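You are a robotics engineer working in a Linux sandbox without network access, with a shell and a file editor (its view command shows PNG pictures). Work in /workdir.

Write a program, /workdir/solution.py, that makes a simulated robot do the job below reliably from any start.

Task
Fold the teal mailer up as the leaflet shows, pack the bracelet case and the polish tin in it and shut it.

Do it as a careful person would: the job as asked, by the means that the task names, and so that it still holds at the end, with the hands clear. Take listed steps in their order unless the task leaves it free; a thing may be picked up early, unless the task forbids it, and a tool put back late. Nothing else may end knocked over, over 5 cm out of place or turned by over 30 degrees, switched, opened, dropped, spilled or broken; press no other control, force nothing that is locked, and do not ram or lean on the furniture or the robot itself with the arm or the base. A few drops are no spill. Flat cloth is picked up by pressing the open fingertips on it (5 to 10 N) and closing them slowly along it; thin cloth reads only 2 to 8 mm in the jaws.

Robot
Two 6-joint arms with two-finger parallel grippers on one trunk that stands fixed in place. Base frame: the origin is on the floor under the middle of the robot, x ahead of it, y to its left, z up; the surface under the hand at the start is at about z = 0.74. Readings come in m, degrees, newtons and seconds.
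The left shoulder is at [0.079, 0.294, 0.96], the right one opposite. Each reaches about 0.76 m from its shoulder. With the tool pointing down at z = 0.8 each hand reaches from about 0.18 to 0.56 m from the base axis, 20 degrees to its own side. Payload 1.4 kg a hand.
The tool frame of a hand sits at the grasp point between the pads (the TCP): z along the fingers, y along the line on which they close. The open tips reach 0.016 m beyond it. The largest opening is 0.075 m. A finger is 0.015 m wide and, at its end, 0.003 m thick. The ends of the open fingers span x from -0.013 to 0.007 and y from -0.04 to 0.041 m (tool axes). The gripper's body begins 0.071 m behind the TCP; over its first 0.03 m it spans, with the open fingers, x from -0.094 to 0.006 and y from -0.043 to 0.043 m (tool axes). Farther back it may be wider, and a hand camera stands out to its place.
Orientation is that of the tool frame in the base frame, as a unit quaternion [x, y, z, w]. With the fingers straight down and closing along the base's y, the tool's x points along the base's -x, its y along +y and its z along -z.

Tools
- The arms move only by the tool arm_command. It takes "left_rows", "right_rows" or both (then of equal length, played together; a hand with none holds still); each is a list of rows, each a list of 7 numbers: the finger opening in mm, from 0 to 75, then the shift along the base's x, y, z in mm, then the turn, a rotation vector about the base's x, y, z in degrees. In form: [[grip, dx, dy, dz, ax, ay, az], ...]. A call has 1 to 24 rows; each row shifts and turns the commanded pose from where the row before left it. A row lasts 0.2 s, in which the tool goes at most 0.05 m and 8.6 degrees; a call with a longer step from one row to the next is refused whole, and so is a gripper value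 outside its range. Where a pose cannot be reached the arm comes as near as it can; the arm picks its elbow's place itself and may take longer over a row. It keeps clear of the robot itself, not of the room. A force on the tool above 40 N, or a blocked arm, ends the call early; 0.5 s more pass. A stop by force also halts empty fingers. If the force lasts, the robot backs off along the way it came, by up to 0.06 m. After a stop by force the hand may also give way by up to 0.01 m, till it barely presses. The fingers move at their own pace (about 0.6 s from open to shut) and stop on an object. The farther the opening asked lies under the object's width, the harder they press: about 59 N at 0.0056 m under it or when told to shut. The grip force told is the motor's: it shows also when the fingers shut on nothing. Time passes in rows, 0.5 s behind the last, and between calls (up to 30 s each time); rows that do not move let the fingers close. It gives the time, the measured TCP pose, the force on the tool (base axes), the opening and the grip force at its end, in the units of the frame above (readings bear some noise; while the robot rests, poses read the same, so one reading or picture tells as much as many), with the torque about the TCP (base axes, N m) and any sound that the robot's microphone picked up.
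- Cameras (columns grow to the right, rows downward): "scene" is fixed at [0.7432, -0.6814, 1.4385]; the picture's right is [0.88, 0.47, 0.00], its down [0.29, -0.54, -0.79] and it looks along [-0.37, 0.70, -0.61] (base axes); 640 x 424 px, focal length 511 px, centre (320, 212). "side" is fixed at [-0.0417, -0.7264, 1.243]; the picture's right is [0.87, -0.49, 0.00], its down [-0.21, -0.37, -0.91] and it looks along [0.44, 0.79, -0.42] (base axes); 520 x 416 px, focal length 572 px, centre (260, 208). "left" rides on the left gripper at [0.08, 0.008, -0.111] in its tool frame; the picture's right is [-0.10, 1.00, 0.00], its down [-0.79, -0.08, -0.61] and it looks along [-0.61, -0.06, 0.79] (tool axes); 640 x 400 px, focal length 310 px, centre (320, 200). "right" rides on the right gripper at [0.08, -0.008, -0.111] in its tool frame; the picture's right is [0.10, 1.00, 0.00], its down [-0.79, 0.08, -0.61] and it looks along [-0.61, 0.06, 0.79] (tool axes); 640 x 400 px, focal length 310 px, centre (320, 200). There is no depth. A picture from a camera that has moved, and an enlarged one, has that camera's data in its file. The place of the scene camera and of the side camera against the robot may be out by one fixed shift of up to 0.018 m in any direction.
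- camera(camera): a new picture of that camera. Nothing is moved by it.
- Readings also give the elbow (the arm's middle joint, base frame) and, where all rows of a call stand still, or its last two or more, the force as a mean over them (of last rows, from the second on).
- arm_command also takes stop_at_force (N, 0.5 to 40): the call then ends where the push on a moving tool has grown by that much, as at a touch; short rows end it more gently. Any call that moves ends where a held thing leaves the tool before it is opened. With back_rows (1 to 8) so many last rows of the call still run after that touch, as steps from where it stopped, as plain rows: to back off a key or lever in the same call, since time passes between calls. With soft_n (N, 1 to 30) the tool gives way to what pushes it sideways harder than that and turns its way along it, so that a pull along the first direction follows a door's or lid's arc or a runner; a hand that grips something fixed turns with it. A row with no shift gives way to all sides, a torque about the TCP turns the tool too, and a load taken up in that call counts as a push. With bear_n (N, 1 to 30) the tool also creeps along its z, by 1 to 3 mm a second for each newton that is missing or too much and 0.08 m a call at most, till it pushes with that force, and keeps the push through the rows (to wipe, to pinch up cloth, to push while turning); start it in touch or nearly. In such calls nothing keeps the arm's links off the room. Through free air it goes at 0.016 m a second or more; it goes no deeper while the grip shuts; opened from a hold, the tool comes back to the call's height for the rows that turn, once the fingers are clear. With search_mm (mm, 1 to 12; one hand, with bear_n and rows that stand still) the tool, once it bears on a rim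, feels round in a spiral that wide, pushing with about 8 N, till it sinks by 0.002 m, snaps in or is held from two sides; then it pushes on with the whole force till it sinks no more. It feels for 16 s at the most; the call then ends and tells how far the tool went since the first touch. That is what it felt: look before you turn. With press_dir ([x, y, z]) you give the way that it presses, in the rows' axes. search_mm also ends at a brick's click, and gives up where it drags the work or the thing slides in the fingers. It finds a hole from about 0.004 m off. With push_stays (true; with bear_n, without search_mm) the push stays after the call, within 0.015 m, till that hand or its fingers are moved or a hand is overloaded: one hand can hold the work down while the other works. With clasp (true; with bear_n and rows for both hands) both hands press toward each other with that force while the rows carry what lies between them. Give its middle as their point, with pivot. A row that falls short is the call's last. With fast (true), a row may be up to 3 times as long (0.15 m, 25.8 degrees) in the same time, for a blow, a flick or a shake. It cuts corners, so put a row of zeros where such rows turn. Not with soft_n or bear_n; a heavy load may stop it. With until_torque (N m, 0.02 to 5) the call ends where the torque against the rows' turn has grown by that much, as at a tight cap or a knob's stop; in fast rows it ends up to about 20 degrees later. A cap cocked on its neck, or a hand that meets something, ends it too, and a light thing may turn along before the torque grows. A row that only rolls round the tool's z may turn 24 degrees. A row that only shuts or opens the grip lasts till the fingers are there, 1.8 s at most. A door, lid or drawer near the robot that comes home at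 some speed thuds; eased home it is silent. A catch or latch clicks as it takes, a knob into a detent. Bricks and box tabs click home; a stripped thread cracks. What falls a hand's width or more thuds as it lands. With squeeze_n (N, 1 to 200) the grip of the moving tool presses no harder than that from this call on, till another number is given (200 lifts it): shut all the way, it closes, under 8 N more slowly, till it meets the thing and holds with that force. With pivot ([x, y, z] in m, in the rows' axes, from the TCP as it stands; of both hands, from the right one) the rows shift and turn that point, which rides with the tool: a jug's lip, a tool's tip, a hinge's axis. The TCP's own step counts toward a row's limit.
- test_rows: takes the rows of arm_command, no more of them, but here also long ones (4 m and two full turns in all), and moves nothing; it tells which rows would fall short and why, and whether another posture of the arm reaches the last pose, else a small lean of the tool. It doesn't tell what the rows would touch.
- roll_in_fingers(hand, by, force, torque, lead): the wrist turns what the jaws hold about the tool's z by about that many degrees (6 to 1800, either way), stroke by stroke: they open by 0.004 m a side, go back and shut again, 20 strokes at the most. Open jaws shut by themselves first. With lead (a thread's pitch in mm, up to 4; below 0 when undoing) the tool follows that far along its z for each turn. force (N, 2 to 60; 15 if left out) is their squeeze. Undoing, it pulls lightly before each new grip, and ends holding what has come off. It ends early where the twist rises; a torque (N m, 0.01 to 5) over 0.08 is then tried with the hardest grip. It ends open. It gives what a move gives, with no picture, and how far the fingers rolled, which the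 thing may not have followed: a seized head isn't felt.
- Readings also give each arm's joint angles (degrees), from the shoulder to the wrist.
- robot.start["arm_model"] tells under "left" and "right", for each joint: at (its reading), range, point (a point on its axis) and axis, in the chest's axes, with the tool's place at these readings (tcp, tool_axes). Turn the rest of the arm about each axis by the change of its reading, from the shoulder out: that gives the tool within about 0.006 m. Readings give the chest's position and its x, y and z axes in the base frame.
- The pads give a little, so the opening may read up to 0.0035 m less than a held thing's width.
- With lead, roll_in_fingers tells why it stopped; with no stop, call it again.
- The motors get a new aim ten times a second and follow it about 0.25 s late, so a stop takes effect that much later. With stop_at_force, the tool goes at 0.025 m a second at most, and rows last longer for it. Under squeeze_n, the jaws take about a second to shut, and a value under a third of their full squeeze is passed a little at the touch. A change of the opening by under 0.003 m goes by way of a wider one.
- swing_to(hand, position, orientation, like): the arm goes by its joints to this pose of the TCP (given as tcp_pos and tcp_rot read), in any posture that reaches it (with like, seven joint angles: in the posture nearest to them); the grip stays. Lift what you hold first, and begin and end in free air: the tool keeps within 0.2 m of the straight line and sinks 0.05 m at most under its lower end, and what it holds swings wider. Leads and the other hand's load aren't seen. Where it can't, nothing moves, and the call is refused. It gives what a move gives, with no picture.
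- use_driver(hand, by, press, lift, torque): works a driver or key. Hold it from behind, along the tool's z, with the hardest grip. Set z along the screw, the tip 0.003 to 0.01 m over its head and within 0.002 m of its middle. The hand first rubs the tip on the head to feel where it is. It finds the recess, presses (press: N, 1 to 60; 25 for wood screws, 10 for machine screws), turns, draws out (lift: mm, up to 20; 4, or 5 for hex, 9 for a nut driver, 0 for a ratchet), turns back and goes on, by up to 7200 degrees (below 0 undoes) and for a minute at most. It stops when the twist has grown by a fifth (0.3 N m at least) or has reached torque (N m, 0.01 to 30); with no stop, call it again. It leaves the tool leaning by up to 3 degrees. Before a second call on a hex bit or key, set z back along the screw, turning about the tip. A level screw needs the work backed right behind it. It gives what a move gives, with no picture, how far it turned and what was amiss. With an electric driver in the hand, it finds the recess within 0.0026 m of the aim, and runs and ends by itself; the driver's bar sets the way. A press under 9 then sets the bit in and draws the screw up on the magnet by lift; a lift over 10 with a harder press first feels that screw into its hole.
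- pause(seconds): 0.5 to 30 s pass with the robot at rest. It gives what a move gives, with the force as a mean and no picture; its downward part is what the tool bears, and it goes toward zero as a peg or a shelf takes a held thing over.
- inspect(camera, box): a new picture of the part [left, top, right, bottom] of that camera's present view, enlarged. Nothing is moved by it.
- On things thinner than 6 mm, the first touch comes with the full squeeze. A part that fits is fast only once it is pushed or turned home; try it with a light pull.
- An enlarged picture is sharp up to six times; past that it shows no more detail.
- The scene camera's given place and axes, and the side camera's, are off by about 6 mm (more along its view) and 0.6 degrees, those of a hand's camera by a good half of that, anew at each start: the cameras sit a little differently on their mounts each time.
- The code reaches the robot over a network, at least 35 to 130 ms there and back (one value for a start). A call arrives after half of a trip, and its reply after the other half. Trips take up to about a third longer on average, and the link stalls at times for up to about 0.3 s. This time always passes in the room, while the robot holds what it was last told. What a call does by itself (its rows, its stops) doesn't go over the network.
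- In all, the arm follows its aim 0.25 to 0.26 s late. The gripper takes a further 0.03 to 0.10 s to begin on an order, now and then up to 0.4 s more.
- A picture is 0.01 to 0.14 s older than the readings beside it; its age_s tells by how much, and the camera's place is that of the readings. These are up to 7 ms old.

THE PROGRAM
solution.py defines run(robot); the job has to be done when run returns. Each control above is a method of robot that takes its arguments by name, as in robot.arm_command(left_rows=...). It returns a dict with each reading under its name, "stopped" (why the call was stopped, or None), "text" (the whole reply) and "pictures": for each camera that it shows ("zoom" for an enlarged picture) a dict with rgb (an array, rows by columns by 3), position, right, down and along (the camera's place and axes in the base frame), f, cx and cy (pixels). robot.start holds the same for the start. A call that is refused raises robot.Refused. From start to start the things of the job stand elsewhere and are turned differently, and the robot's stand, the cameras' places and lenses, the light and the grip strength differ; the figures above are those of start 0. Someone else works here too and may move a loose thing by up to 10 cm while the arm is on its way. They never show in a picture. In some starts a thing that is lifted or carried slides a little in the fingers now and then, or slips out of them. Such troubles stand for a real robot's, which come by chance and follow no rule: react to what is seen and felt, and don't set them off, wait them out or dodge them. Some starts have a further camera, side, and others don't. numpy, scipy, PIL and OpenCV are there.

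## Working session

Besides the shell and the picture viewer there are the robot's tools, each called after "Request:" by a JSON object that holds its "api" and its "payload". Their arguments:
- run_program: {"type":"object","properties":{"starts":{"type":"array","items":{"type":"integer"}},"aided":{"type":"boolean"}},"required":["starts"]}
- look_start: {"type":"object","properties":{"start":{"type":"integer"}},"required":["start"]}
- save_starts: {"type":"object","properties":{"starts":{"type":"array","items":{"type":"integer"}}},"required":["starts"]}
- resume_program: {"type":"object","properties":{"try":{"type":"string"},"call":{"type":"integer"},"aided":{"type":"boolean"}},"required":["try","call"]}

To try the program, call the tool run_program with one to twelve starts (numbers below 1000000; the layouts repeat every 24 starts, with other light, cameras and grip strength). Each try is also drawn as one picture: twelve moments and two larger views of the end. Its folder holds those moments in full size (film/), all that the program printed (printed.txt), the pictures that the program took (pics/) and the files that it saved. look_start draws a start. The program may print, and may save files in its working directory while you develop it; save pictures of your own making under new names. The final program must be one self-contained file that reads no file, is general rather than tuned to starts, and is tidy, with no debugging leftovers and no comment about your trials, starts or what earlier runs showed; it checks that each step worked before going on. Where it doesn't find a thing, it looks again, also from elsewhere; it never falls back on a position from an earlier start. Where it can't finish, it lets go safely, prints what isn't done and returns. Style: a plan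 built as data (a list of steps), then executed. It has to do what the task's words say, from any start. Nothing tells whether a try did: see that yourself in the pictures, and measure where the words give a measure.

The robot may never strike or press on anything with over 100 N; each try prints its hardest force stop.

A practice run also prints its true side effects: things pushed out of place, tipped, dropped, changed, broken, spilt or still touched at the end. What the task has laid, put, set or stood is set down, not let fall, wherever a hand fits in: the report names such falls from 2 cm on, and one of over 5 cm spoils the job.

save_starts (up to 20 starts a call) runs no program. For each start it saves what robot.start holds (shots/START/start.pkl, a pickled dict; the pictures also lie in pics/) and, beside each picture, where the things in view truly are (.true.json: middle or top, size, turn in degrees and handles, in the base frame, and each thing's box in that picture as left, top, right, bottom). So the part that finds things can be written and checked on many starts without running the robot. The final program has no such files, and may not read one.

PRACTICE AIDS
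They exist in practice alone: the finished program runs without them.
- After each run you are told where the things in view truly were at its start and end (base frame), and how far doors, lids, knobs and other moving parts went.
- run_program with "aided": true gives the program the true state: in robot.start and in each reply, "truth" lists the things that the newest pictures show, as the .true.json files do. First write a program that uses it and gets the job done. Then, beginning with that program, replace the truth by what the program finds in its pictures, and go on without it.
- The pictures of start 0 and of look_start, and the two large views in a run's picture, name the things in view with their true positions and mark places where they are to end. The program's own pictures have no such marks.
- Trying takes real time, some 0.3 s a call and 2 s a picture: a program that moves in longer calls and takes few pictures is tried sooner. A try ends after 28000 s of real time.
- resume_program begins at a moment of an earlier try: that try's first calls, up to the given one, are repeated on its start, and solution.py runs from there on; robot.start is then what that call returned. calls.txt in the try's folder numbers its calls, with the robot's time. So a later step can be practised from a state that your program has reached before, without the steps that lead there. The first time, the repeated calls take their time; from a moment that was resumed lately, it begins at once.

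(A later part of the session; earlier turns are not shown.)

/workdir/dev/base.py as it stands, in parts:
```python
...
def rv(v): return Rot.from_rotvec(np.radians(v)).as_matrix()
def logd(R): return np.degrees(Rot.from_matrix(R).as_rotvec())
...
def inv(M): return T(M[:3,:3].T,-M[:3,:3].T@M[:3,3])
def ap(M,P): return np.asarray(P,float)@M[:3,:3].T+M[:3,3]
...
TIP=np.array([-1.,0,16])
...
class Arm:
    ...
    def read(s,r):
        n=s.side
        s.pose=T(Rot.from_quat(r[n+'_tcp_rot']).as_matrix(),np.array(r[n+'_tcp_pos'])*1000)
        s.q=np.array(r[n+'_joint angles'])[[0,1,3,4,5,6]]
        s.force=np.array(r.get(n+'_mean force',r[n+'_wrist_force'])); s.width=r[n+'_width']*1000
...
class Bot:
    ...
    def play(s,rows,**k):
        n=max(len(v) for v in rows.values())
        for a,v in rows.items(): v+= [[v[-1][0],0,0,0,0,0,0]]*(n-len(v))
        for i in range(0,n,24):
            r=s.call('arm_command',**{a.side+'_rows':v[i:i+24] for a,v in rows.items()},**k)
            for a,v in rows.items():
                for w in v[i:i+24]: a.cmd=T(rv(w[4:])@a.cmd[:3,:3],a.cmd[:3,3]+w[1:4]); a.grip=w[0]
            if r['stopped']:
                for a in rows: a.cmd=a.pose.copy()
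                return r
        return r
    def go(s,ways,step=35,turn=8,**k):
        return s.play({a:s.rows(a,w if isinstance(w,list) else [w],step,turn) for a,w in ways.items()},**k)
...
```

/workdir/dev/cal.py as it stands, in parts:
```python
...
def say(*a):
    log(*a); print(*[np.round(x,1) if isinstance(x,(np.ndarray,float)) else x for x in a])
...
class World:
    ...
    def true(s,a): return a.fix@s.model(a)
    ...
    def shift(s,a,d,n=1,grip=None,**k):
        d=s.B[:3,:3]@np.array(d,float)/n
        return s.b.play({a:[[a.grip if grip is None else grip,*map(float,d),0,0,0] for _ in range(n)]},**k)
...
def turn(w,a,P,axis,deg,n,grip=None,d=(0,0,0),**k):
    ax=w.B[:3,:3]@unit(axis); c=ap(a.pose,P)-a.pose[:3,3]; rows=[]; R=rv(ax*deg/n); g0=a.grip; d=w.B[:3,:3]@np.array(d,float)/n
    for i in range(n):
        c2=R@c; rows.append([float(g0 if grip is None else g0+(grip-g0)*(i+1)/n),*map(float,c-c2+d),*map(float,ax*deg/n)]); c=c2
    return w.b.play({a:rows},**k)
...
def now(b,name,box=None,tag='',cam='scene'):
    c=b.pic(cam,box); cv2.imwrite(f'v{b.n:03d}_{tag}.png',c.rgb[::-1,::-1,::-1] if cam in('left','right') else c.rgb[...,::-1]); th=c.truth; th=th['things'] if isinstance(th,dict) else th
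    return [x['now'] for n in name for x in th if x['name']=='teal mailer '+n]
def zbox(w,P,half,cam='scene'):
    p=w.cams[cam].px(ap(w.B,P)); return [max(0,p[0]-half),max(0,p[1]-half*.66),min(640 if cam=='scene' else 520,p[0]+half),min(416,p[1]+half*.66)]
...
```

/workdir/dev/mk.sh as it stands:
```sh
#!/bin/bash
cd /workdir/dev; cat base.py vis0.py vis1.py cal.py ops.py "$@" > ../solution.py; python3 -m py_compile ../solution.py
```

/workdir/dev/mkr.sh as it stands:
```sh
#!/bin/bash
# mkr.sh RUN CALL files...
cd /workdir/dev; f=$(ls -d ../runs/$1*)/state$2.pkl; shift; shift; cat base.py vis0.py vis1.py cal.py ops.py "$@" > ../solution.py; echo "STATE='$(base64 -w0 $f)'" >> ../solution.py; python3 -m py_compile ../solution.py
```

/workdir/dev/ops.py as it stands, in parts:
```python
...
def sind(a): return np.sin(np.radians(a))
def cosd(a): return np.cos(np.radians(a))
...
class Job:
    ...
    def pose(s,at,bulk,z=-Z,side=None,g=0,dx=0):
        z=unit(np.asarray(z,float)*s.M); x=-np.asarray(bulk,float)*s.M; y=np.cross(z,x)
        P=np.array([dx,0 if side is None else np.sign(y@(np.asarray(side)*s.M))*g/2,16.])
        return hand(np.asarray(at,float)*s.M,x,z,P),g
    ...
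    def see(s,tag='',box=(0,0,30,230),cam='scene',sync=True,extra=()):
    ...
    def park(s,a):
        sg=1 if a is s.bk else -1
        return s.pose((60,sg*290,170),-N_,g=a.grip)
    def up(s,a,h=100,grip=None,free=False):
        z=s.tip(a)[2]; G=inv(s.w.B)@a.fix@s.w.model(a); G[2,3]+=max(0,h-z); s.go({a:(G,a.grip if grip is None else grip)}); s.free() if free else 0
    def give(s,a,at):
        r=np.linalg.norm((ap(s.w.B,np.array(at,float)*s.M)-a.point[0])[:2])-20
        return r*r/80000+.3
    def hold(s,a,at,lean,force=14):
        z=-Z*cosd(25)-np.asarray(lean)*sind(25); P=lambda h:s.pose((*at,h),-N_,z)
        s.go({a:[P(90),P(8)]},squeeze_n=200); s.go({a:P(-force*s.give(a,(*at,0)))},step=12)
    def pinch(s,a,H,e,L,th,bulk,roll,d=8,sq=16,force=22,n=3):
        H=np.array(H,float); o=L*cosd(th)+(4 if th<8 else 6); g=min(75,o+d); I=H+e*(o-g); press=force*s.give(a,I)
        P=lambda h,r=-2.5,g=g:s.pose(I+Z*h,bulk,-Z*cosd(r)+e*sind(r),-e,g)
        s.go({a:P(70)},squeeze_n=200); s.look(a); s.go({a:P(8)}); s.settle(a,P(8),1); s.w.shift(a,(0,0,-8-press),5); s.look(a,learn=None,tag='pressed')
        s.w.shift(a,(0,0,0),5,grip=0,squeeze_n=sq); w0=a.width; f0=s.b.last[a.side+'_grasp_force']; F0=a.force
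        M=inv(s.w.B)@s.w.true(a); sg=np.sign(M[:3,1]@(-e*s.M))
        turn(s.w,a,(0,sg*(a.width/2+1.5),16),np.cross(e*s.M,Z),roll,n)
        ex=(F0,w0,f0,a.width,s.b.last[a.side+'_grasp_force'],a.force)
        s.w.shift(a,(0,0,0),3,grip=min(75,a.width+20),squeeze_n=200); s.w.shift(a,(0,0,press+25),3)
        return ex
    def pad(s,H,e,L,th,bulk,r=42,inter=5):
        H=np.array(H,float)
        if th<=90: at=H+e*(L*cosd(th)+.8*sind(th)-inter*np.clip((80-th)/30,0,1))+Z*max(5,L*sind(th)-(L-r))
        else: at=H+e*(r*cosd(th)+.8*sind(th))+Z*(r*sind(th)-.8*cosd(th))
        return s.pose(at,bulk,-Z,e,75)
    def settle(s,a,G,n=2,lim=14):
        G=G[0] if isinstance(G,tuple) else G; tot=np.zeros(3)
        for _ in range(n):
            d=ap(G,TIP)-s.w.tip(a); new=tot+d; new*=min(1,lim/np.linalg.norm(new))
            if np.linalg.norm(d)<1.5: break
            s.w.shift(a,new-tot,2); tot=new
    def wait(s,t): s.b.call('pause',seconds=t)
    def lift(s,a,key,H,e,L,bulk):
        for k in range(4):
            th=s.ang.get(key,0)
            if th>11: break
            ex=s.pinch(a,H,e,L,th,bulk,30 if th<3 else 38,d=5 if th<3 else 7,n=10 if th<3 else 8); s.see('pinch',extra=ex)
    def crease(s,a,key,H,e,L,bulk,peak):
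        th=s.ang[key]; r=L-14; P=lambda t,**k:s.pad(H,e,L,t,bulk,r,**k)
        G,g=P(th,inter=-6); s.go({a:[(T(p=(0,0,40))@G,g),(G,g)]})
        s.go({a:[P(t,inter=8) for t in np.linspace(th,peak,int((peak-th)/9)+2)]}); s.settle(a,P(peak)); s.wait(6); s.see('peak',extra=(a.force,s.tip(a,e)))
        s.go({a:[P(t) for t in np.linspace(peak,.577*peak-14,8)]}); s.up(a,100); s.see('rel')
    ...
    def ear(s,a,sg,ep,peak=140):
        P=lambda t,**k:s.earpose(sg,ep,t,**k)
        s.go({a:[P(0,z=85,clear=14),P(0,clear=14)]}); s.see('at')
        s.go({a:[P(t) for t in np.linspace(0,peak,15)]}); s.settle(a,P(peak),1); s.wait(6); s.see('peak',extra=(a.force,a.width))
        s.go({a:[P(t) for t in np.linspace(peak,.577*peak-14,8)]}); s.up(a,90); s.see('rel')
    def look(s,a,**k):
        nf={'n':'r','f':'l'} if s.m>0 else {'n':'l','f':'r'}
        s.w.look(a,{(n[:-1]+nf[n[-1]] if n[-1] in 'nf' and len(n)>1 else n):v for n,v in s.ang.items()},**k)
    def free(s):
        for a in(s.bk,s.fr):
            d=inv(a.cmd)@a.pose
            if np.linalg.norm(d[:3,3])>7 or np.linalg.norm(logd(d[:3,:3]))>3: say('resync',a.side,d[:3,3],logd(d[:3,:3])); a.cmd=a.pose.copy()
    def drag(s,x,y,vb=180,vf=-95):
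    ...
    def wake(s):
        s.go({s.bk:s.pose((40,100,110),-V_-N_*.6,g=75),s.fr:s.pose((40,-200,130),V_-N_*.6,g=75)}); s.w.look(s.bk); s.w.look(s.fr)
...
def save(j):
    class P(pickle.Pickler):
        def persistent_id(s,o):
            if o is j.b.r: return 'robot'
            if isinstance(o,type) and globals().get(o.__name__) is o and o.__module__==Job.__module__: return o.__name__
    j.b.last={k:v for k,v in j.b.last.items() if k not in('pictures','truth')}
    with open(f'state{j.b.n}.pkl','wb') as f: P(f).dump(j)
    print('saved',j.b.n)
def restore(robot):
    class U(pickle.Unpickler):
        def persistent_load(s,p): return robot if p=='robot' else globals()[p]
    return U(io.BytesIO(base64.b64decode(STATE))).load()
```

View /workdir/pics/m.png

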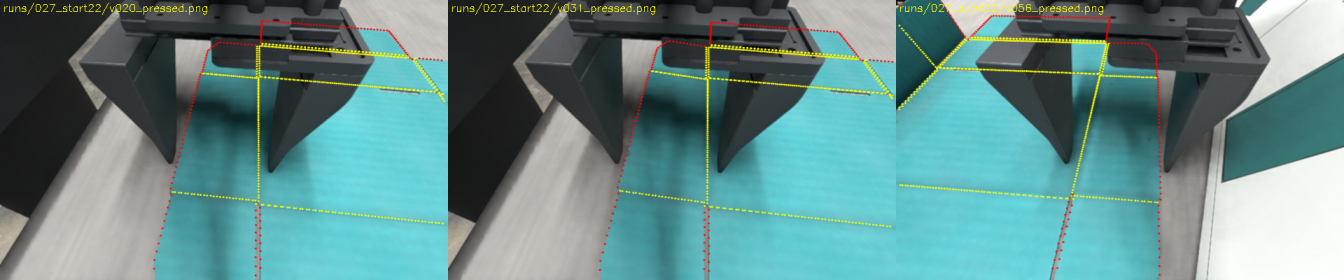

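```bash
cd /workdir; sed -n 50,62p runs/027_start22/calls.txt | cut -c1-420; cat > dev/e15.py <<'E'
def run(robot):
    b=Bot(robot); a=b.R
    def rep(t): say(t,ap(a.pose,TIP),logd(a.pose[:3,:3]@R0.T),a.q,a.force,a.width,b.last['right_grasp_force'])
    R0=a.pose[:3,:3].copy(); rep('start')
    b.play({a:[[0,0,0,0,0,0,0]]*5},squeeze_n=16); rep('shut')
    sg=np.sign(a.pose[:3,1]@[-1,0,0]); ax=np.cross([1,0,0],Z)
    for i in range(10):
        c=ap(a.pose,(0,sg*(31),16))-a.pose[:3,3]; c2=rv(ax*3)@c
        b.play({a:[[0,*map(float,c-c2),*map(float,ax*3)]]}); rep(i)
E
cd dev; ./mk.sh e15.py
```

```text
50 79.3 s arm_command
51 81.6 s arm_command
52 81.7 s camera
53 82.9 s arm_command
54 83.9 s arm_command
55 85.5 s arm_command
56 85.5 s camera
57 92.1 s arm_command
58 95.6 s arm_command
59 97.0 s arm_command
60 98.2 s arm_command
61 98.2 s inspect
```

Request:
{"api": "resume_program", "payload": {"try": "027_start22", "call": 55, "aided": true}}

```text
start 22: the program ran to its end; ended at 101 s after 11 calls; force stops 0; side effects: post mailer is still touched; picture: runs/028_start22/film.png
truly, at the start (base frame, m): teal mailer middle [0.39, -0.061, 0.741], turned -179.0 degrees; bracelet case middle [0.285, 0.264, 0.748], turned -115.0 degrees; teal mailer inside top [0.39, -0.062, 0.742], turned -179.0 degrees; polish tin middle [0.242, -0.418, 0.748], turned 7.0 degrees; teal mailer right lid wing middle [0.288, -0.248, 0.741], turned to 0.0 degrees (shut 90.0, open 0.0); teal mailer right front ear middle [0.275, 0.03, 0.741], turned to -0.0 degrees (shut 90.0, open 0.0); teal mailer lid middle [0.392, -0.243, 0.741], turned to -0.0 degrees (shut 90.0, open 0.0); teal mailer wall top middle [0.389, 0.063, 0.741], turned to -0.0 degrees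 (shut 90.0, open 0.0); teal mailer inner wall middle [0.388, 0.094, 0.741], turned to -0.0 degrees (shut 90.0, open 0.0); teal mailer front wall middle [0.389, 0.033, 0.741], turned to -0.0 degrees (shut 90.0, open 0.0); teal mailer back wall middle [0.391, -0.154, 0.741], turned to -0.0 degrees (shut 90.0, open 0.0); teal mailer right back ear middle [0.276, -0.153, 0.741], turned to 0.0 degrees (shut 90.0, open 0.0); teal mailer lid flap middle [0.392, -0.329, 0.741], turned to -0.0 degrees (shut 90.0, open 0.0); teal mailer right side middle [0.275, -0.062, 0.741], turned to -0.0 degrees (shut 90.0, open 0.0); teal mailer left lid wing middle [0.495, -0.246, 0.741], turned to 0.0 degrees (shut 90.0, open 0.0); teal mailer left back ear middle [0.505, -0.151, 0.741], turned to 0.0 degrees (shut 90.0, open 0.0)
truly, at the end (base frame, m): teal mailer middle [0.43, -0.039, 0.741], turned 175.0 degrees; bracelet case middle [0.285, 0.264, 0.748], turned -115.0 degrees; teal mailer inside top [0.43, -0.04, 0.742], turned 175.0 degrees; polish tin middle [0.242, -0.418, 0.748], turned 7.0 degrees; teal mailer left side middle [0.544, -0.049, 0.741], turned to 0.8 degrees (shut 90.0, open 0.0); teal mailer left back ear middle [0.536, -0.14, 0.742], turned to 1.1 degrees (shut 90.0, open 0.0); teal mailer back wall middle [0.422, -0.132, 0.741], turned to 0.2 degrees (shut 90.0, open 0.0); teal mailer left front ear middle [0.552, 0.042, 0.742], turned to 0.4 degrees (shut 90.0, open 0.0); teal mailer front wall middle [0.438, 0.054, 0.741], turned to 0.2 degrees (shut 90.0, open 0.0); teal mailer left lid wing middle [0.518, -0.234, 0.741], turned to 0.2 degrees (shut 90.0, open 0.0); teal mailer lid middle [0.414, -0.221, 0.741], turned to -0.2 degrees (shut 90.0,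 open 0.0); teal mailer right side middle [0.342, -0.032, 0.77], turned to 85.1 degrees (shut 90.0, open 0.0); teal mailer right back ear middle [0.334, -0.123, 0.769], turned to -1.0 degrees (shut 90.0, open 0.0); teal mailer wall top middle [0.441, 0.084, 0.741], turned to 0.1 degrees (shut 90.0, open 0.0); leaflet middle [0.684, -0.002, 0.873], turned -100.0 degrees; teal mailer inner wall middle [0.443, 0.115, 0.741], turned to -0.1 degrees (shut 90.0, open 0.0)
truly, parts that move: teal mailer right lid wing turns from 90 (shut) to 0 (open) degrees: 0 at the start, 0 to 0.2 on the way, 0.2 at the end; teal mailer right front ear turns from 90 (shut) to 0 (open) degrees: -0 at the start, -10.3 to 0.1 on the way, -1 at the end; teal mailer lid turns from 90 (shut) to 0 (open) degrees: -0 at the start, -0.2 to 0.1 on the way, -0.2 at the end; teal mailer wall top turns from 90 (shut) to 0 (open) degrees: -0 at the start, -0 to 0.6 on the way, 0.1 at the end; teal mailer inner wall turns from 90 (shut) to 0 (open) degrees: -0 at the start, -0.1 to -0 on the way, -0.1 at the end; teal mailer front wall turns from 90 (shut) to 0 (open) degrees: -0 at the start, -0.1 to 0.3 on the way, 0.2 at the end; teal mailer back wall turns from 90 (shut) to 0 (open) degrees: -0 at the start, -0.1 to 0.3 on the way, 0.2 at the end; teal mailer right back ear turns from 90 (shut) to 0 (open) degrees: 0 at the start, -10.5 to 0.2 on the way, -1 at the end
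start [486.3 -84.9 738.6] [0. 0. 0.] [ 30.6  66.5  53.3  61.1  88.8 -56. ] [-6.8 -0.8 18.7] 65.0 0.1
shut [488.5 -85.1 738.5] [-0.2 -0.3  0.1] [ 30.6  66.7  53.1  60.9  89.1 -56.2] [-0.5  1.7 19.3] 60.0 13.7
0 [488.6 -85.  739.9] [ 0.1 -2.8  0.1] [ 30.9  63.6  58.9  56.   90.1 -55.8] [ 1.5  2.3 22. ] 60.0 12.5
1 [488.7 -84.9 741.5] [ 0.2 -5.7  0. ] [ 31.5  60.4  64.9  50.6  91.6 -55.3] [-0.9  1.7 21.1] 59.9 12.1
2 [488.8 -85.  743. ] [-0.3 -8.9  0.1] [ 32.2  57.6  70.4  45.4  93.7 -54.7] [-3.5 -0.4 21.1] 59.0 13.6
3 [488.8 -84.5 744.3] [ -0.4 -11.6   0.3] [ 32.9  55.5  74.6  41.2  95.4 -54.4] [-2.   2.1 22.6] 59.1 12.6
4 [485.3 -84.7 744.1] [ -1.3 -14.7   0.9] [ 34.   53.2  80.   36.1  97.8 -54.4] [-7.6 -0.2 20.9] 42.9 0.8
5 [484.7 -84.5 743.9] [ -1.6 -17.6   1.3] [ 34.8  51.4  84.4  31.1  99.9 -54.2] [-5.5  1.4 24.1] 31.9 1.3
6 [491.1 -83.4 743.6] [ -1.8 -22.8   1.1] [ 35.6  50.2  88.6  24.1 103.1 -54.2] [-6.9  1.2 23.6] 20.4 0.6
7 [501.2 -81.4 740.2] [ -1.2 -28.3   0.3] [ 36.1  49.9  92.7  15.3 106.  -54.1] [-10.5  -2.9  18.5] 0.0 0.0
8 [505.4 -80.6 740.8] [ -1.3 -32.8  -0.2] [ 36.8  49.4  96.    8.9 108.7 -54.1] [-5.9  1.  17.1] 0.0 0.1
9 [507.7 -80.  740.9] [ -0.7 -36.2  -0.7] [ 37.3  48.9  99.2   3.  110.5 -54.1] [-5.2  0.7 14. ] 0.0 0.0
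```

```bash
cd /workdir; cat > dev/e16.py <<'E'
def trial(j,a,key,H,e,L,bulk,sq,force,bias,roll=10,d=6,n=2):
    s=j; H=np.array(H,float); o=L+4; g=o+d; I=H+e*(o-g); press=force*s.give(a,I)
    P=lambda h,r=bias,g=g:s.pose(I+Z*h,bulk,-Z*cosd(r)+e*sind(r),-e,g)
    s.go({a:P(60)},squeeze_n=200); s.look(a); s.go({a:P(8)}); s.settle(a,P(8),1); s.w.shift(a,(0,0,-8-press),5)
    s.w.shift(a,(0,0,0),3,grip=L-4,squeeze_n=sq); w0=a.width; f0=s.b.last[a.side+'_grasp_force']; F0=a.force[2]
    M=inv(s.w.B)@s.w.true(a); sg=np.sign(M[:3,1]@(-e*s.M))
    turn(s.w,a,(0,sg*(a.width/2+1.5),16),np.cross(e*s.M,Z),roll,n); out=[]
    for i in range(5):
        t=now(s.b,[{'Sn':'right side','Sf':'left side'}[key]],zbox(s.w,(H+e*30)*s.M,25),'t'); out.append('%s/%.1f/%.0f'%(t[0] if t else '?',a.width,s.b.last[a.side+'_grasp_force']))
        if a.width<L-3: break
        s.wait(1.2)
    say(key,'sq',sq,'N',force,'b',bias,'|',F0,w0,f0,'|',*out)
    turn(s.w,a,(0,sg*(a.width/2+1.5),16),np.cross(e*s.M,Z),-roll,n)
    s.w.shift(a,(0,0,0),3,grip=g,squeeze_n=200); s.w.shift(a,(0,0,press+25),3); s.free(); s.see('t')
def run(robot):
    j=Job(robot); j.wake(); a=j.bk; j.drag(368,-40); j.go({j.fr:j.park(j.fr)}); j.free(); save(j)
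    for sg,key in((1,'Sn'),(-1,'Sf')):
        for sq,force,bias in((7,20,-2.5),(11,20,-2.5),(16,20,-2.5),(22,28,-2.5),(11,20,-5),(11,20,0)):
            trial(j,a,key,(86*sg,20,0),N_*sg,57,-V_,sq,force,bias)
E
cd dev; ./mk.sh e16.py
```

```text
(no output)
```

Request:
{"api": "run_program", "payload": {"starts": [22], "aided": true}}

```text
start 22: the program crashed; ended at 235 s after 206 calls; force stops 0; side effects: none; picture: runs/029_start22/film.png
truly, at the start (base frame, m): teal mailer middle [0.39, -0.061, 0.741], turned -179.0 degrees; bracelet case middle [0.285, 0.264, 0.748], turned -115.0 degrees; teal mailer inside top [0.39, -0.062, 0.742], turned -179.0 degrees; polish tin middle [0.242, -0.418, 0.748], turned 7.0 degrees; teal mailer right lid wing middle [0.288, -0.248, 0.741], turned to 0.0 degrees (shut 90.0, open 0.0); teal mailer right front ear middle [0.275, 0.03, 0.741], turned to -0.0 degrees (shut 90.0, open 0.0); teal mailer lid middle [0.392, -0.243, 0.741], turned to -0.0 degrees (shut 90.0, open 0.0); teal mailer wall top middle [0.389, 0.063, 0.741], turned to -0.0 degrees (shut 90.0, open 0.0); teal mailer inner wall middle [0.388, 0.094, 0.741], turned to -0.0 degrees (shut 90.0, open 0.0); teal mailer front wall middle [0.389, 0.033, 0.741], turned to -0.0 degrees (shut 90.0, open 0.0); teal mailer back wall middle [0.391, -0.154, 0.741], turned to -0.0 degrees (shut 90.0, open 0.0); teal mailer right back ear middle [0.276, -0.153, 0.741], turned to 0.0 degrees (shut 90.0, open 0.0); teal mailer lid flap middle [0.392, -0.329, 0.741], turned to -0.0 degrees (shut 90.0, open 0.0); teal mailer right side middle [0.275, -0.062, 0.741], turned to -0.0 degrees (shut 90.0, open 0.0); teal mailer left lid wing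 middle [0.495, -0.246, 0.741], turned to 0.0 degrees (shut 90.0, open 0.0); teal mailer left back ear middle [0.505, -0.151, 0.741], turned to 0.0 degrees (shut 90.0, open 0.0)
truly, at the end (base frame, m): teal mailer middle [0.375, -0.038, 0.741], turned -179.0 degrees; bracelet case middle [0.285, 0.264, 0.748], turned -115.0 degrees; teal mailer inside top [0.375, -0.039, 0.742], turned -179.0 degrees; polish tin middle [0.242, -0.418, 0.748], turned 7.0 degrees; teal mailer left side middle [0.49, -0.036, 0.742], turned to 1.2 degrees (shut 90.0, open 0.0); teal mailer left back ear middle [0.491, -0.128, 0.742], turned to 0.1 degrees (shut 90.0, open 0.0); teal mailer left front ear middle [0.488, 0.055, 0.742], turned to 0.3 degrees (shut 90.0, open 0.0); teal mailer back wall middle [0.376, -0.131, 0.741], turned to 0.1 degrees (shut 90.0, open 0.0); teal mailer front wall middle [0.374, 0.056, 0.741], turned to 0.2 degrees (shut 90.0, open 0.0); teal mailer left lid wing middle [0.481, -0.223, 0.741], turned to 0.3 degrees (shut 90.0, open 0.0); teal mailer wall top middle [0.374, 0.086, 0.741], turned to -0.0 degrees (shut 90.0, open 0.0); teal mailer lid middle [0.377, -0.22, 0.741], turned to -0.1 degrees (shut 90.0, open 0.0); leaflet middle [0.67, -0.002, 0.873], turned -103.0 degrees; teal mailer inner wall middle [0.373, 0.117, 0.741], turned to -0.1 degrees (shut 90.0, open 0.0); teal mailer right side middle [0.261, -0.039, 0.741], turned to 0.2 degrees (shut 90.0, open 0.0); teal mailer right back ear middle [0.262, -0.131, 0.741], turned to 0.1 degrees (shut 90.0, open 0.0)
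truly, parts that move: teal mailer right lid wing turns from 90 (shut) to 0 (open) degrees: 0 at the start, 0 to 0.2 on the way, 0.2 at the end; teal mailer right front ear turns from 90 (shut) to 0 (open) degrees: -0 at the start, -0 to 0.1 on the way, 0.1 at the end; teal mailer lid turns from 90 (shut) to 0 (open) degrees: -0 at the start, -0.2 to 0.1 on the way, -0.1 at the end; teal mailer wall top turns from 90 (shut) to 0 (open) degrees: -0 at the start, -0 to 0.2 on the way, -0 at the end; teal mailer inner wall turns from 90 (shut) to 0 (open) degrees: -0 at the start, -0.1 to 0.1 on the way, -0.1 at the end; teal mailer front wall turns from 90 (shut) to 0 (open) degrees: -0 at the start, -0 to 0.3 on the way, 0.2 at the end; teal mailer back wall turns from 90 (shut) to 0 (open) degrees: -0 at the start, -0.1 to 0.3 on the way, 0.1 at the end; teal mailer right back ear turns from 90 (shut) to 0 (open) degrees: 0 at the start, 0 to 0.2 on the way, 0.1 at the end
13 drag  moved [-3. -2.] 0 tilt 0
saved 14
Sn sq 7 N 20 b -2.5 | 25.3 59.1 5.0 | 9.2/58.7/6 9.2/58.7/5 9.2/58.7/6 9.2/58.7/6 9.2/58.7/5
35 t  moved [2. 0.] 0 tilt 0
Sn sq 11 N 20 b -2.5 | 23.3 56.6 7.1 | 9.3/54.7/3 9.3/54.7/4 9.3/54.7/3 9.3/54.7/4 9.3/54.7/4
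56 t  moved [2. 0.] 0 tilt 0
Sn sq 16 N 20 b -2.5 | 25.4 53.5 2.4 | 8.6/53.5/2
68 t  
Sn sq 22 N 28 b -2.5 | 31.6 54.8 9.6 | 8.5/54.7/9 8.5/54.6/9 8.5/54.6/8 8.5/54.6/8 8.5/54.6/8
89 t  
Sn sq 11 N 20 b -5 | 26.4 55.8 0.4 | 0.1/52.6/0
101 t  
Sn sq 11 N 20 b 0 | 22.1 63.0 11.9 | 11.7/62.9/10 11.7/62.9/10 11.7/62.9/9 11.7/62.5/9 11.7/62.5/10
122 t  
Sf sq 7 N 20 b -2.5 | 16.1 58.0 7.8 | 10.1/58.0/7 10.1/58.0/7 10.1/58.0/7 10.2/58.0/6 10.2/57.9/7
resync right [6.  4.1 8.5] [-1.1  1.2  0.3]
143 t  moved [-2.  1.] 0 tilt 0
Sf sq 11 N 20 b -2.5 | 17.7 63.6 9.1 | 11.5/63.3/8 11.5/63.0/8 11.5/63.0/7 11.6/63.0/7 11.6/63.0/7
164 t  
Sf sq 16 N 20 b -2.5 | 18.3 62.4 12.7 | 11.6/61.6/13 11.6/61.5/12 11.7/61.5/14 11.7/61.4/13 11.7/61.3/14
185 t  
Sf sq 22 N 28 b -2.5 | 23.6 63.2 18.6 | 12.5/55.7/12 12.5/55.7/12 12.4/55.5/12 12.5/55.5/12 12.5/55.4/12
206 t  moved [-1.  0.] 1 tilt 0
Traceback (most recent call last):
  File "solution.py", line 432, in run
    trial(j,a,key,(86*sg,20,0),N_*sg,57,-V_,sq,force,bias)
    ~~~~~^^^^^^^^^^^^^^^^^^^^^^^^^^^^^^^^^^^^^^^^^^^^^^^^^
  File "solution.py", line 417, in trial
    s.go({a:P(60)},squeeze_n=200); s.look(a); s.go({a:P(8)}); s.settle(a,P(8),1); s.w.shift(a,(0,0,-8-press),5)
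    ~~~~^^^^^^^^^^^^^^^^^^^^^^^^^
  File "solution.py", line 312, in go
    def go(s,ways,**k): return s.w.go(ways,**k)
                               ~~~~~~^^^^^^^^^^
  File "solution.py", line 253, in go
    return s.b.go({a:[(s.aim(a,w[0]),w[1]) if isinstance(w,tuple) else s.aim(a,w) for w in (ws if isinstance(ws,list) else [ws])] for a,ws in ways.items()},**k)
                       ~~~~~^^^^^^^^
  File "solution.py", line 250, in aim
    if m<0: raise RuntimeError(f'UNREACHABLE {a.side} {ap(G,TIP)} {q} {m}')
            ^^^^^^^^^^^^^^^^^^^^^^^^^^^^^^^^^^^^^^^^^^^^^^^^^^^^^^^^^^^^^^^
RuntimeError: UNREACHABLE right [489.37878096 -56.2163592  797.63969523] [ 32.79387851  80.93745112  11.21056077  91.70354852  87.19423948
 -58.56465493] -55.0472265696327
```

```bash
cd /workdir
sed -i "s/        if m<0: raise RuntimeError(f'UNREACHABLE {a.side} {ap(G,TIP)} {q} {m}')/        if m<0: log('UNREACH',a.side,ap(G,TIP),q,m)/" dev/cal.py
cat > dev/e17.py <<'E'
def trial(j,a,key,H,e,L,bulk,sq,force,bias,roll=48,d=12,n=6):
    s=j; H=np.array(H,float); o=L+4; g=o+d; I=H+e*(o-g); press=force*s.give(a,I)
    P=lambda h,r=bias,g=g:s.pose(I+Z*h,bulk,-Z*cosd(r)+e*sind(r),-e,g)
    s.go({a:P(40)},squeeze_n=200); s.look(a); s.go({a:P(8)}); s.settle(a,P(8),1); s.w.shift(a,(0,0,-8-press),5)
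    s.w.shift(a,(0,0,0),3,grip=L-2,squeeze_n=sq); w0=a.width; f0=s.b.last[a.side+'_grasp_force']; F0=a.force[2]
    M=inv(s.w.B)@s.w.true(a); sg=np.sign(M[:3,1]@(-e*s.M)); out=[]
    for i in range(n):
        turn(s.w,a,(0,sg*(a.width/2+1.5),16),np.cross(e*s.M,Z),roll/n,2)
        t=now(s.b,[{'Sn':'right side','Sf':'left side'}[key]],zbox(s.w,(H+e*30)*s.M,25),'t'); out.append('%s/%.1f/%.0f/%.0f'%(t[0] if t else '?',a.width,s.b.last[a.side+'_grasp_force'],a.force[2]))
        if a.width<L-1: break
    say(key,'sq',sq,'N',force,'b',bias,'|',F0,w0,f0,'|',*out)
    s.w.shift(a,(0,0,0),3,grip=75,squeeze_n=200); s.w.shift(a,(0,0,press+25),3); s.free(); s.see('t')
def run(robot):
    j=restore(robot); a=j.bk
    for sg,key in((1,'Sn'),(-1,'Sf')):
        for sq,force,bias in((5,14,-1),(8,14,-1),(11,20,-1)):
            trial(j,a,key,(86*sg,20,0),N_*sg,57,-V_,sq,force,bias)
            if j.ang.get(key,0)>3: break
        j.up(a,50)
E
cd dev; ./mkr.sh 029 14 e17.py
```

```text
(no output)
```

Request:
{"api": "resume_program", "payload": {"try": "029_start22", "call": 14, "aided": true}}

```text
start 22: the program ran to its end; ended at 91 s after 64 calls; force stops 0; side effects: none; picture: runs/030_start22/film.png
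truly, at the start (base frame, m): teal mailer middle [0.39, -0.061, 0.741], turned -179.0 degrees; bracelet case middle [0.285, 0.264, 0.748], turned -115.0 degrees; teal mailer inside top [0.39, -0.062, 0.742], turned -179.0 degrees; polish tin middle [0.242, -0.418, 0.748], turned 7.0 degrees; teal mailer right lid wing middle [0.288, -0.248, 0.741], turned to 0.0 degrees (shut 90.0, open 0.0); teal mailer right front ear middle [0.275, 0.03, 0.741], turned to -0.0 degrees (shut 90.0, open 0.0); teal mailer lid middle [0.392, -0.243, 0.741], turned to -0.0 degrees (shut 90.0, open 0.0); teal mailer wall top middle [0.389, 0.063, 0.741], turned to -0.0 degrees (shut 90.0, open 0.0); teal mailer inner wall middle [0.388, 0.094, 0.741], turned to -0.0 degrees (shut 90.0, open 0.0); teal mailer front wall middle [0.389, 0.033, 0.741], turned to -0.0 degrees (shut 90.0, open 0.0); teal mailer back wall middle [0.391, -0.154, 0.741], turned to -0.0 degrees (shut 90.0, open 0.0); teal mailer right back ear middle [0.276, -0.153, 0.741], turned to 0.0 degrees (shut 90.0, open 0.0); teal mailer lid flap middle [0.392, -0.329, 0.741], turned to -0.0 degrees (shut 90.0, open 0.0); teal mailer right side middle [0.275, -0.062, 0.741], turned to -0.0 degrees (shut 90.0, open 0.0); teal mailer left lid wing middle [0.495, -0.246, 0.741], turned to 0.0 degrees (shut 90.0, open 0.0); teal mailer left back ear middle [0.505, -0.151, 0.741], turned to 0.0 degrees (shut 90.0, open 0.0)
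truly, at the end (base frame, m): teal mailer middle [0.387, -0.035, 0.741], turned -178.0 degrees; bracelet case middle [0.285, 0.264, 0.748], turned -115.0 degrees; teal mailer inside top [0.387, -0.036, 0.742], turned -178.0 degrees; polish tin middle [0.242, -0.418, 0.748], turned 7.0 degrees; teal mailer left side middle [0.501, -0.031, 0.748], turned to 13.8 degrees (shut 90.0, open 0.0); teal mailer left back ear middle [0.504, -0.122, 0.748], turned to 0.4 degrees (shut 90.0, open 0.0); teal mailer back wall middle [0.39, -0.128, 0.741], turned to 0.0 degrees (shut 90.0, open 0.0); teal mailer left front ear middle [0.497, 0.061, 0.748], turned to 0.3 degrees (shut 90.0, open 0.0); teal mailer front wall middle [0.383, 0.058, 0.741], turned to 0.0 degrees (shut 90.0, open 0.0); teal mailer left lid wing middle [0.498, -0.217, 0.741], turned to 0.3 degrees (shut 90.0, open 0.0); teal mailer wall top middle [0.382, 0.089, 0.741], turned to -0.0 degrees (shut 90.0, open 0.0); teal mailer lid middle [0.394, -0.217, 0.741], turned to -0.0 degrees (shut 90.0, open 0.0); teal mailer right side middle [0.272, -0.039, 0.744], turned to 6.0 degrees (shut 90.0, open 0.0); leaflet middle [0.67, -0.002, 0.873], turned -103.0 degrees; teal mailer inner wall middle [0.381, 0.12, 0.741], turned to -0.0 degrees (shut 90.0, open 0.0); teal mailer right back ear middle [0.276, -0.131, 0.744], turned to 0.0 degrees (shut 90.0, open 0.0)
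truly, parts that move: teal mailer right lid wing turns from 90 (shut) to 0 (open) degrees: 0 at the start, 0 to 0.2 on the way, 0.2 at the end; teal mailer right front ear turns from 90 (shut) to 0 (open) degrees: -0 at the start, -0 to -0 on the way, 0 at the end; teal mailer lid turns from 90 (shut) to 0 (open) degrees: -0 at the start, -0.2 to 0.1 on the way, -0 at the end; teal mailer wall top turns from 90 (shut) to 0 (open) degrees: -0 at the start, -0 to 0.2 on the way, -0 at the end; teal mailer inner wall turns from 90 (shut) to 0 (open) degrees: -0 at the start, -0.1 to 0.1 on the way, -0 at the end; teal mailer front wall turns from 90 (shut) to 0 (open) degrees: -0 at the start, -0 to 0.4 on the way, 0 at the end; teal mailer back wall turns from 90 (shut) to 0 (open) degrees: -0 at the start, -0.1 to 0.2 on the way, 0 at the end; teal mailer right back ear turns from 90 (shut) to 0 (open) degrees: 0 at the start, 0 to 0.3 on the way, 0 at the end
Sn sq 5 N 14 b -1 | 18.6 68.2 3.8 | 0.6/59.8/0/16 0.6/55.6/0/14
27 t  moved [3. 0.] 0 tilt 0
Sn sq 8 N 14 b -1 | 18.2 67.1 7.4 | 9.3/67.1/5/17 18.6/64.1/5/14 5.3/58.3/0/12 5.3/55.0/0/10
44 t Sn=5.3 moved [ 5. -1.] 0 tilt 0
Sf sq 5 N 14 b -1 | 13.2 65.1 8.8 | 9.5/64.7/7/14 2.2/60.6/0/16 2.3/54.6/0/16
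60 t Sf=2.5 moved [-7. -1.] 0 tilt 0
Sf sq 8 N 14 b -1 | 13.8 70.7 6.6 | 12.5/70.2/4/15 22.4/66.9/7/18 32.5/64.9/5/18 13.8/54.7/0/14
77 t Sf=13.8 moved [-17.  -1.] 2 tilt 0
```

```bash
cd /workdir
python3 - <<'E'
import re
p='/workdir/dev/base.py'; s=open(p).read()
s=s.replace("            if r['stopped']:\n                for a in rows","            for a in rows: open('data.txt','a').write(repr([s.n,a.side,a.cmd.tolist(),a.pose.tolist(),a.q.tolist(),a.force.tolist(),list(r[a.side+'_wrist_torque'])])+'\\n')\n            if r['stopped']:\n                for a in rows")
open(p,'w').write(s)
p='/workdir/dev/ops.py'; s=open(p).read()
a=s.index('    def pinch('); b=s.index('    def pad(')
s=s[:a]+'''    def pinch(s,a,H,e,L,th,bulk,roll,d=12,sq=9,force=14):
        H=np.array(H,float); o=L*cosd(th)+(4 if th<8 else 6); g=min(75,o+d); I=H+e*(o-g); press=force*s.give(a,I)
        P=lambda h,r=-1,g=g:s.pose(I+Z*h,bulk,-Z*cosd(r)+e*sind(r),-e,g)
        s.go({a:P(40)},squeeze_n=200); s.look(a); s.go({a:P(8)}); s.settle(a,P(8),1); s.w.shift(a,(0,0,-8-press),5)
        s.w.shift(a,(0,0,0),3,grip=L,squeeze_n=sq); w0=a.width; f0=s.b.last[a.side+'_grasp_force']; F0=a.force
        M=inv(s.w.B)@s.w.true(a); sg=np.sign(M[:3,1]@(-e*s.M))
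        turn(s.w,a,(0,sg*(a.width/2+1.5),16),np.cross(e*s.M,Z),roll,int(roll/4))
        ex=(F0,w0,f0,a.width,s.b.last[a.side+'_grasp_force'],a.force)
        s.w.shift(a,(0,0,0),3,grip=75,squeeze_n=200); s.w.shift(a,(0,0,press+25),3); s.free()
        return ex
'''+s[b:]
s=s.replace("ex=s.pinch(a,H,e,L,th,bulk,30 if th<3 else 38,d=5 if th<3 else 7,n=10 if th<3 else 8)","ex=s.pinch(a,H,e,L,th,bulk,28 if th<2 else 40)")
open(p,'w').write(s)
E
cat > dev/e18.py <<'E'
def run(robot):
    j=restore(robot); a=j.bk
    for sg,key in((1,'Sn'),(-1,'Sf')):
        H=(86*sg,35,0); e=N_*sg
        j.go({j.fr:j.park(j.fr)}); j.free()
        j.lift(a,key,H,e,57,-V_); j.up(a,60)
        if j.ang.get(key,0)<8: return
        j.hold(j.fr,(-10 if sg>0 else 40,-100),-V_)
        j.crease(a,key,H,e,57,-V_,162); j.up(j.fr,100,free=True)
    save(j)
    for ep,a,h in((1,j.bk,j.fr),(-1,j.fr,j.bk)):
        j.go({a:j.park(a),h:j.park(h)}); j.free()
        j.hold(h,(30,-ep*(90 if ep>0 else 135)),-ep*V_)
        for sg in(1,-1): j.ear(a,sg,ep)
        j.up(h,110,free=True)
    save(j)
E
cd dev; ./mkr.sh 029 14 e18.py
```

```text
(no output)
```

Request:
{"api": "resume_program", "payload": {"try": "029_start22", "call": 14, "aided": true}}

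```text
start 22: the program ran to its end; ended at 171 s after 96 calls; force stops 1, the hardest at 40 N; side effects: none; picture: runs/031_start22/film.png
truly, at the start (base frame, m): teal mailer middle [0.39, -0.061, 0.741], turned -179.0 degrees; bracelet case middle [0.285, 0.264, 0.748], turned -115.0 degrees; teal mailer inside top [0.39, -0.062, 0.742], turned -179.0 degrees; polish tin middle [0.242, -0.418, 0.748], turned 7.0 degrees; teal mailer right lid wing middle [0.288, -0.248, 0.741], turned to 0.0 degrees (shut 90.0, open 0.0); teal mailer right front ear middle [0.275, 0.03, 0.741], turned to -0.0 degrees (shut 90.0, open 0.0); teal mailer lid middle [0.392, -0.243, 0.741], turned to -0.0 degrees (shut 90.0, open 0.0); teal mailer wall top middle [0.389, 0.063, 0.741], turned to -0.0 degrees (shut 90.0, open 0.0); teal mailer inner wall middle [0.388, 0.094, 0.741], turned to -0.0 degrees (shut 90.0, open 0.0); teal mailer front wall middle [0.389, 0.033, 0.741], turned to -0.0 degrees (shut 90.0, open 0.0); teal mailer back wall middle [0.391, -0.154, 0.741], turned to -0.0 degrees (shut 90.0, open 0.0); teal mailer right back ear middle [0.276, -0.153, 0.741], turned to 0.0 degrees (shut 90.0, open 0.0); teal mailer lid flap middle [0.392, -0.329, 0.741], turned to -0.0 degrees (shut 90.0, open 0.0); teal mailer right side middle [0.275, -0.062, 0.741], turned to -0.0 degrees (shut 90.0, open 0.0); teal mailer left lid wing middle [0.495, -0.246, 0.741], turned to 0.0 degrees (shut 90.0, open 0.0); teal mailer left back ear middle [0.505, -0.151, 0.741], turned to 0.0 degrees (shut 90.0, open 0.0)
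truly, at the end (base frame, m): teal mailer middle [0.416, -0.037, 0.741], turned 178.0 degrees; bracelet case middle [0.285, 0.264, 0.748], turned -115.0 degrees; teal mailer inside top [0.416, -0.038, 0.742], turned 178.0 degrees; polish tin middle [0.242, -0.418, 0.748], turned 7.0 degrees; teal mailer left side middle [0.53, -0.041, 0.744], turned to 5.4 degrees (shut 90.0, open 0.0); teal mailer left back ear middle [0.527, -0.133, 0.744], turned to 1.2 degrees (shut 90.0, open 0.0); teal mailer back wall middle [0.413, -0.13, 0.741], turned to 0.0 degrees (shut 90.0, open 0.0); teal mailer left front ear middle [0.533, 0.05, 0.744], turned to 0.4 degrees (shut 90.0, open 0.0); leaflet middle [0.68, -0.002, 0.873], turned -101.0 degrees; teal mailer left lid wing middle [0.513, -0.227, 0.741], turned to 0.3 degrees (shut 90.0, open 0.0); teal mailer front wall middle [0.419, 0.056, 0.741], turned to 0.1 degrees (shut 90.0, open 0.0); teal mailer right side middle [0.328, -0.034, 0.769], turned to 85.0 degrees (shut 90.0, open 0.0); teal mailer lid middle [0.409, -0.22, 0.741], turned to -0.0 degrees (shut 90.0, open 0.0); teal mailer wall top middle [0.421, 0.087, 0.741], turned to 0.2 degrees (shut 90.0, open 0.0); teal mailer right back ear middle [0.324, -0.125, 0.769], turned to -0.9 degrees (shut 90.0, open 0.0); teal mailer inner wall middle [0.422, 0.117, 0.741], turned to -0.1 degrees (shut 90.0, open 0.0)
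truly, parts that move: teal mailer right lid wing turns from 90 (shut) to 0 (open) degrees: 0 at the start, 0 to 0.2 on the way, 0.2 at the end; teal mailer right front ear turns from 90 (shut) to 0 (open) degrees: -0 at the start, -11.2 to -0 on the way, -0.9 at the end; teal mailer lid turns from 90 (shut) to 0 (open) degrees: -0 at the start, -0.2 to -0 on the way, -0 at the end; teal mailer wall top turns from 90 (shut) to 0 (open) degrees: -0 at the start, -0 to 0.7 on the way, 0.2 at the end; teal mailer inner wall turns from 90 (shut) to 0 (open) degrees: -0 at the start, -0.1 to 0.1 on the way, -0.1 at the end; teal mailer front wall turns from 90 (shut) to 0 (open) degrees: -0 at the start, -0.1 to 0.4 on the way, 0.1 at the end; teal mailer back wall turns from 90 (shut) to 0 (open) degrees: -0 at the start, -0.1 to 0.2 on the way, 0 at the end; teal mailer right back ear turns from 90 (shut) to 0 (open) degrees: 0 at the start, -11.4 to 0.1 on the way, -0.9 at the end
25 pinch  moved [ 3. -1.] 0 tilt 0 [-3.5 -2.5 19.4] 68.9 5.2 57.0 0.0 [-1.2 -1.1 11.3]
35 pinch Sn=2.4 moved [3. 0.] 0 tilt 0 [-2.9  0.6 18.8] 69.1 11.2 57.0 0.0 [ 3.4  2.  10.9]
45 pinch Sn=10.7 moved [-2.  0.] 0 tilt 0 [-4.4 -1.1 20.6] 67.6 10.7 57.4 0.1 [-0.2 -1.8  9.1]
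55 pinch Sn=23.1  [-3.3  0.3 20.4] 66.2 9.3 55.1 0.3 [5.4 2.9 7.6]
64 peak Sn=146.3 Ebn=-11.4 Efn=-11.2 moved [-4.  9.] 1 tilt 0 [-4.  -1.4  5.7] [53.2 39.  20.6]
67 rel Sn=86.5 Ebn=-0.9 Efn=-0.9 
79 pinch  moved [-13.  -4.] 0 tilt 0 [-2.7 -1.3 14.7] 68.9 7.1 57.9 0.1 [-3.9  1.1 17.6]
89 pinch  moved [-13.  -2.] -1 tilt 0 [-3.7 -1.6 13.1] 69.0 6.8 58.8 0.0 [-8.5  0.  17.4]
99 pinch Sf=6.5 Ebf=3.0 moved [-11.  -3.] -2 tilt 0 [ 1.1  1.6 13.6] 66.6 9.5 56.3 0.0 [-6.9  1.  16.9]
  [104] stopped in row 5 (right hand): the force on the tool passed its limit at 40 N (the readings are from after the stop); the commanded pose is now the measured one
resync right [2.4 2.6 7.6] [-0.2 -0.  -0.3]
109 pinch Sf=5.4 Ebf=1.2 moved [-6. -1.] 0 tilt 0 [-0.7 -0.5  1. ] 57.4 0.6 57.3 0.0 [-2.6 -0.5  2.5]
```

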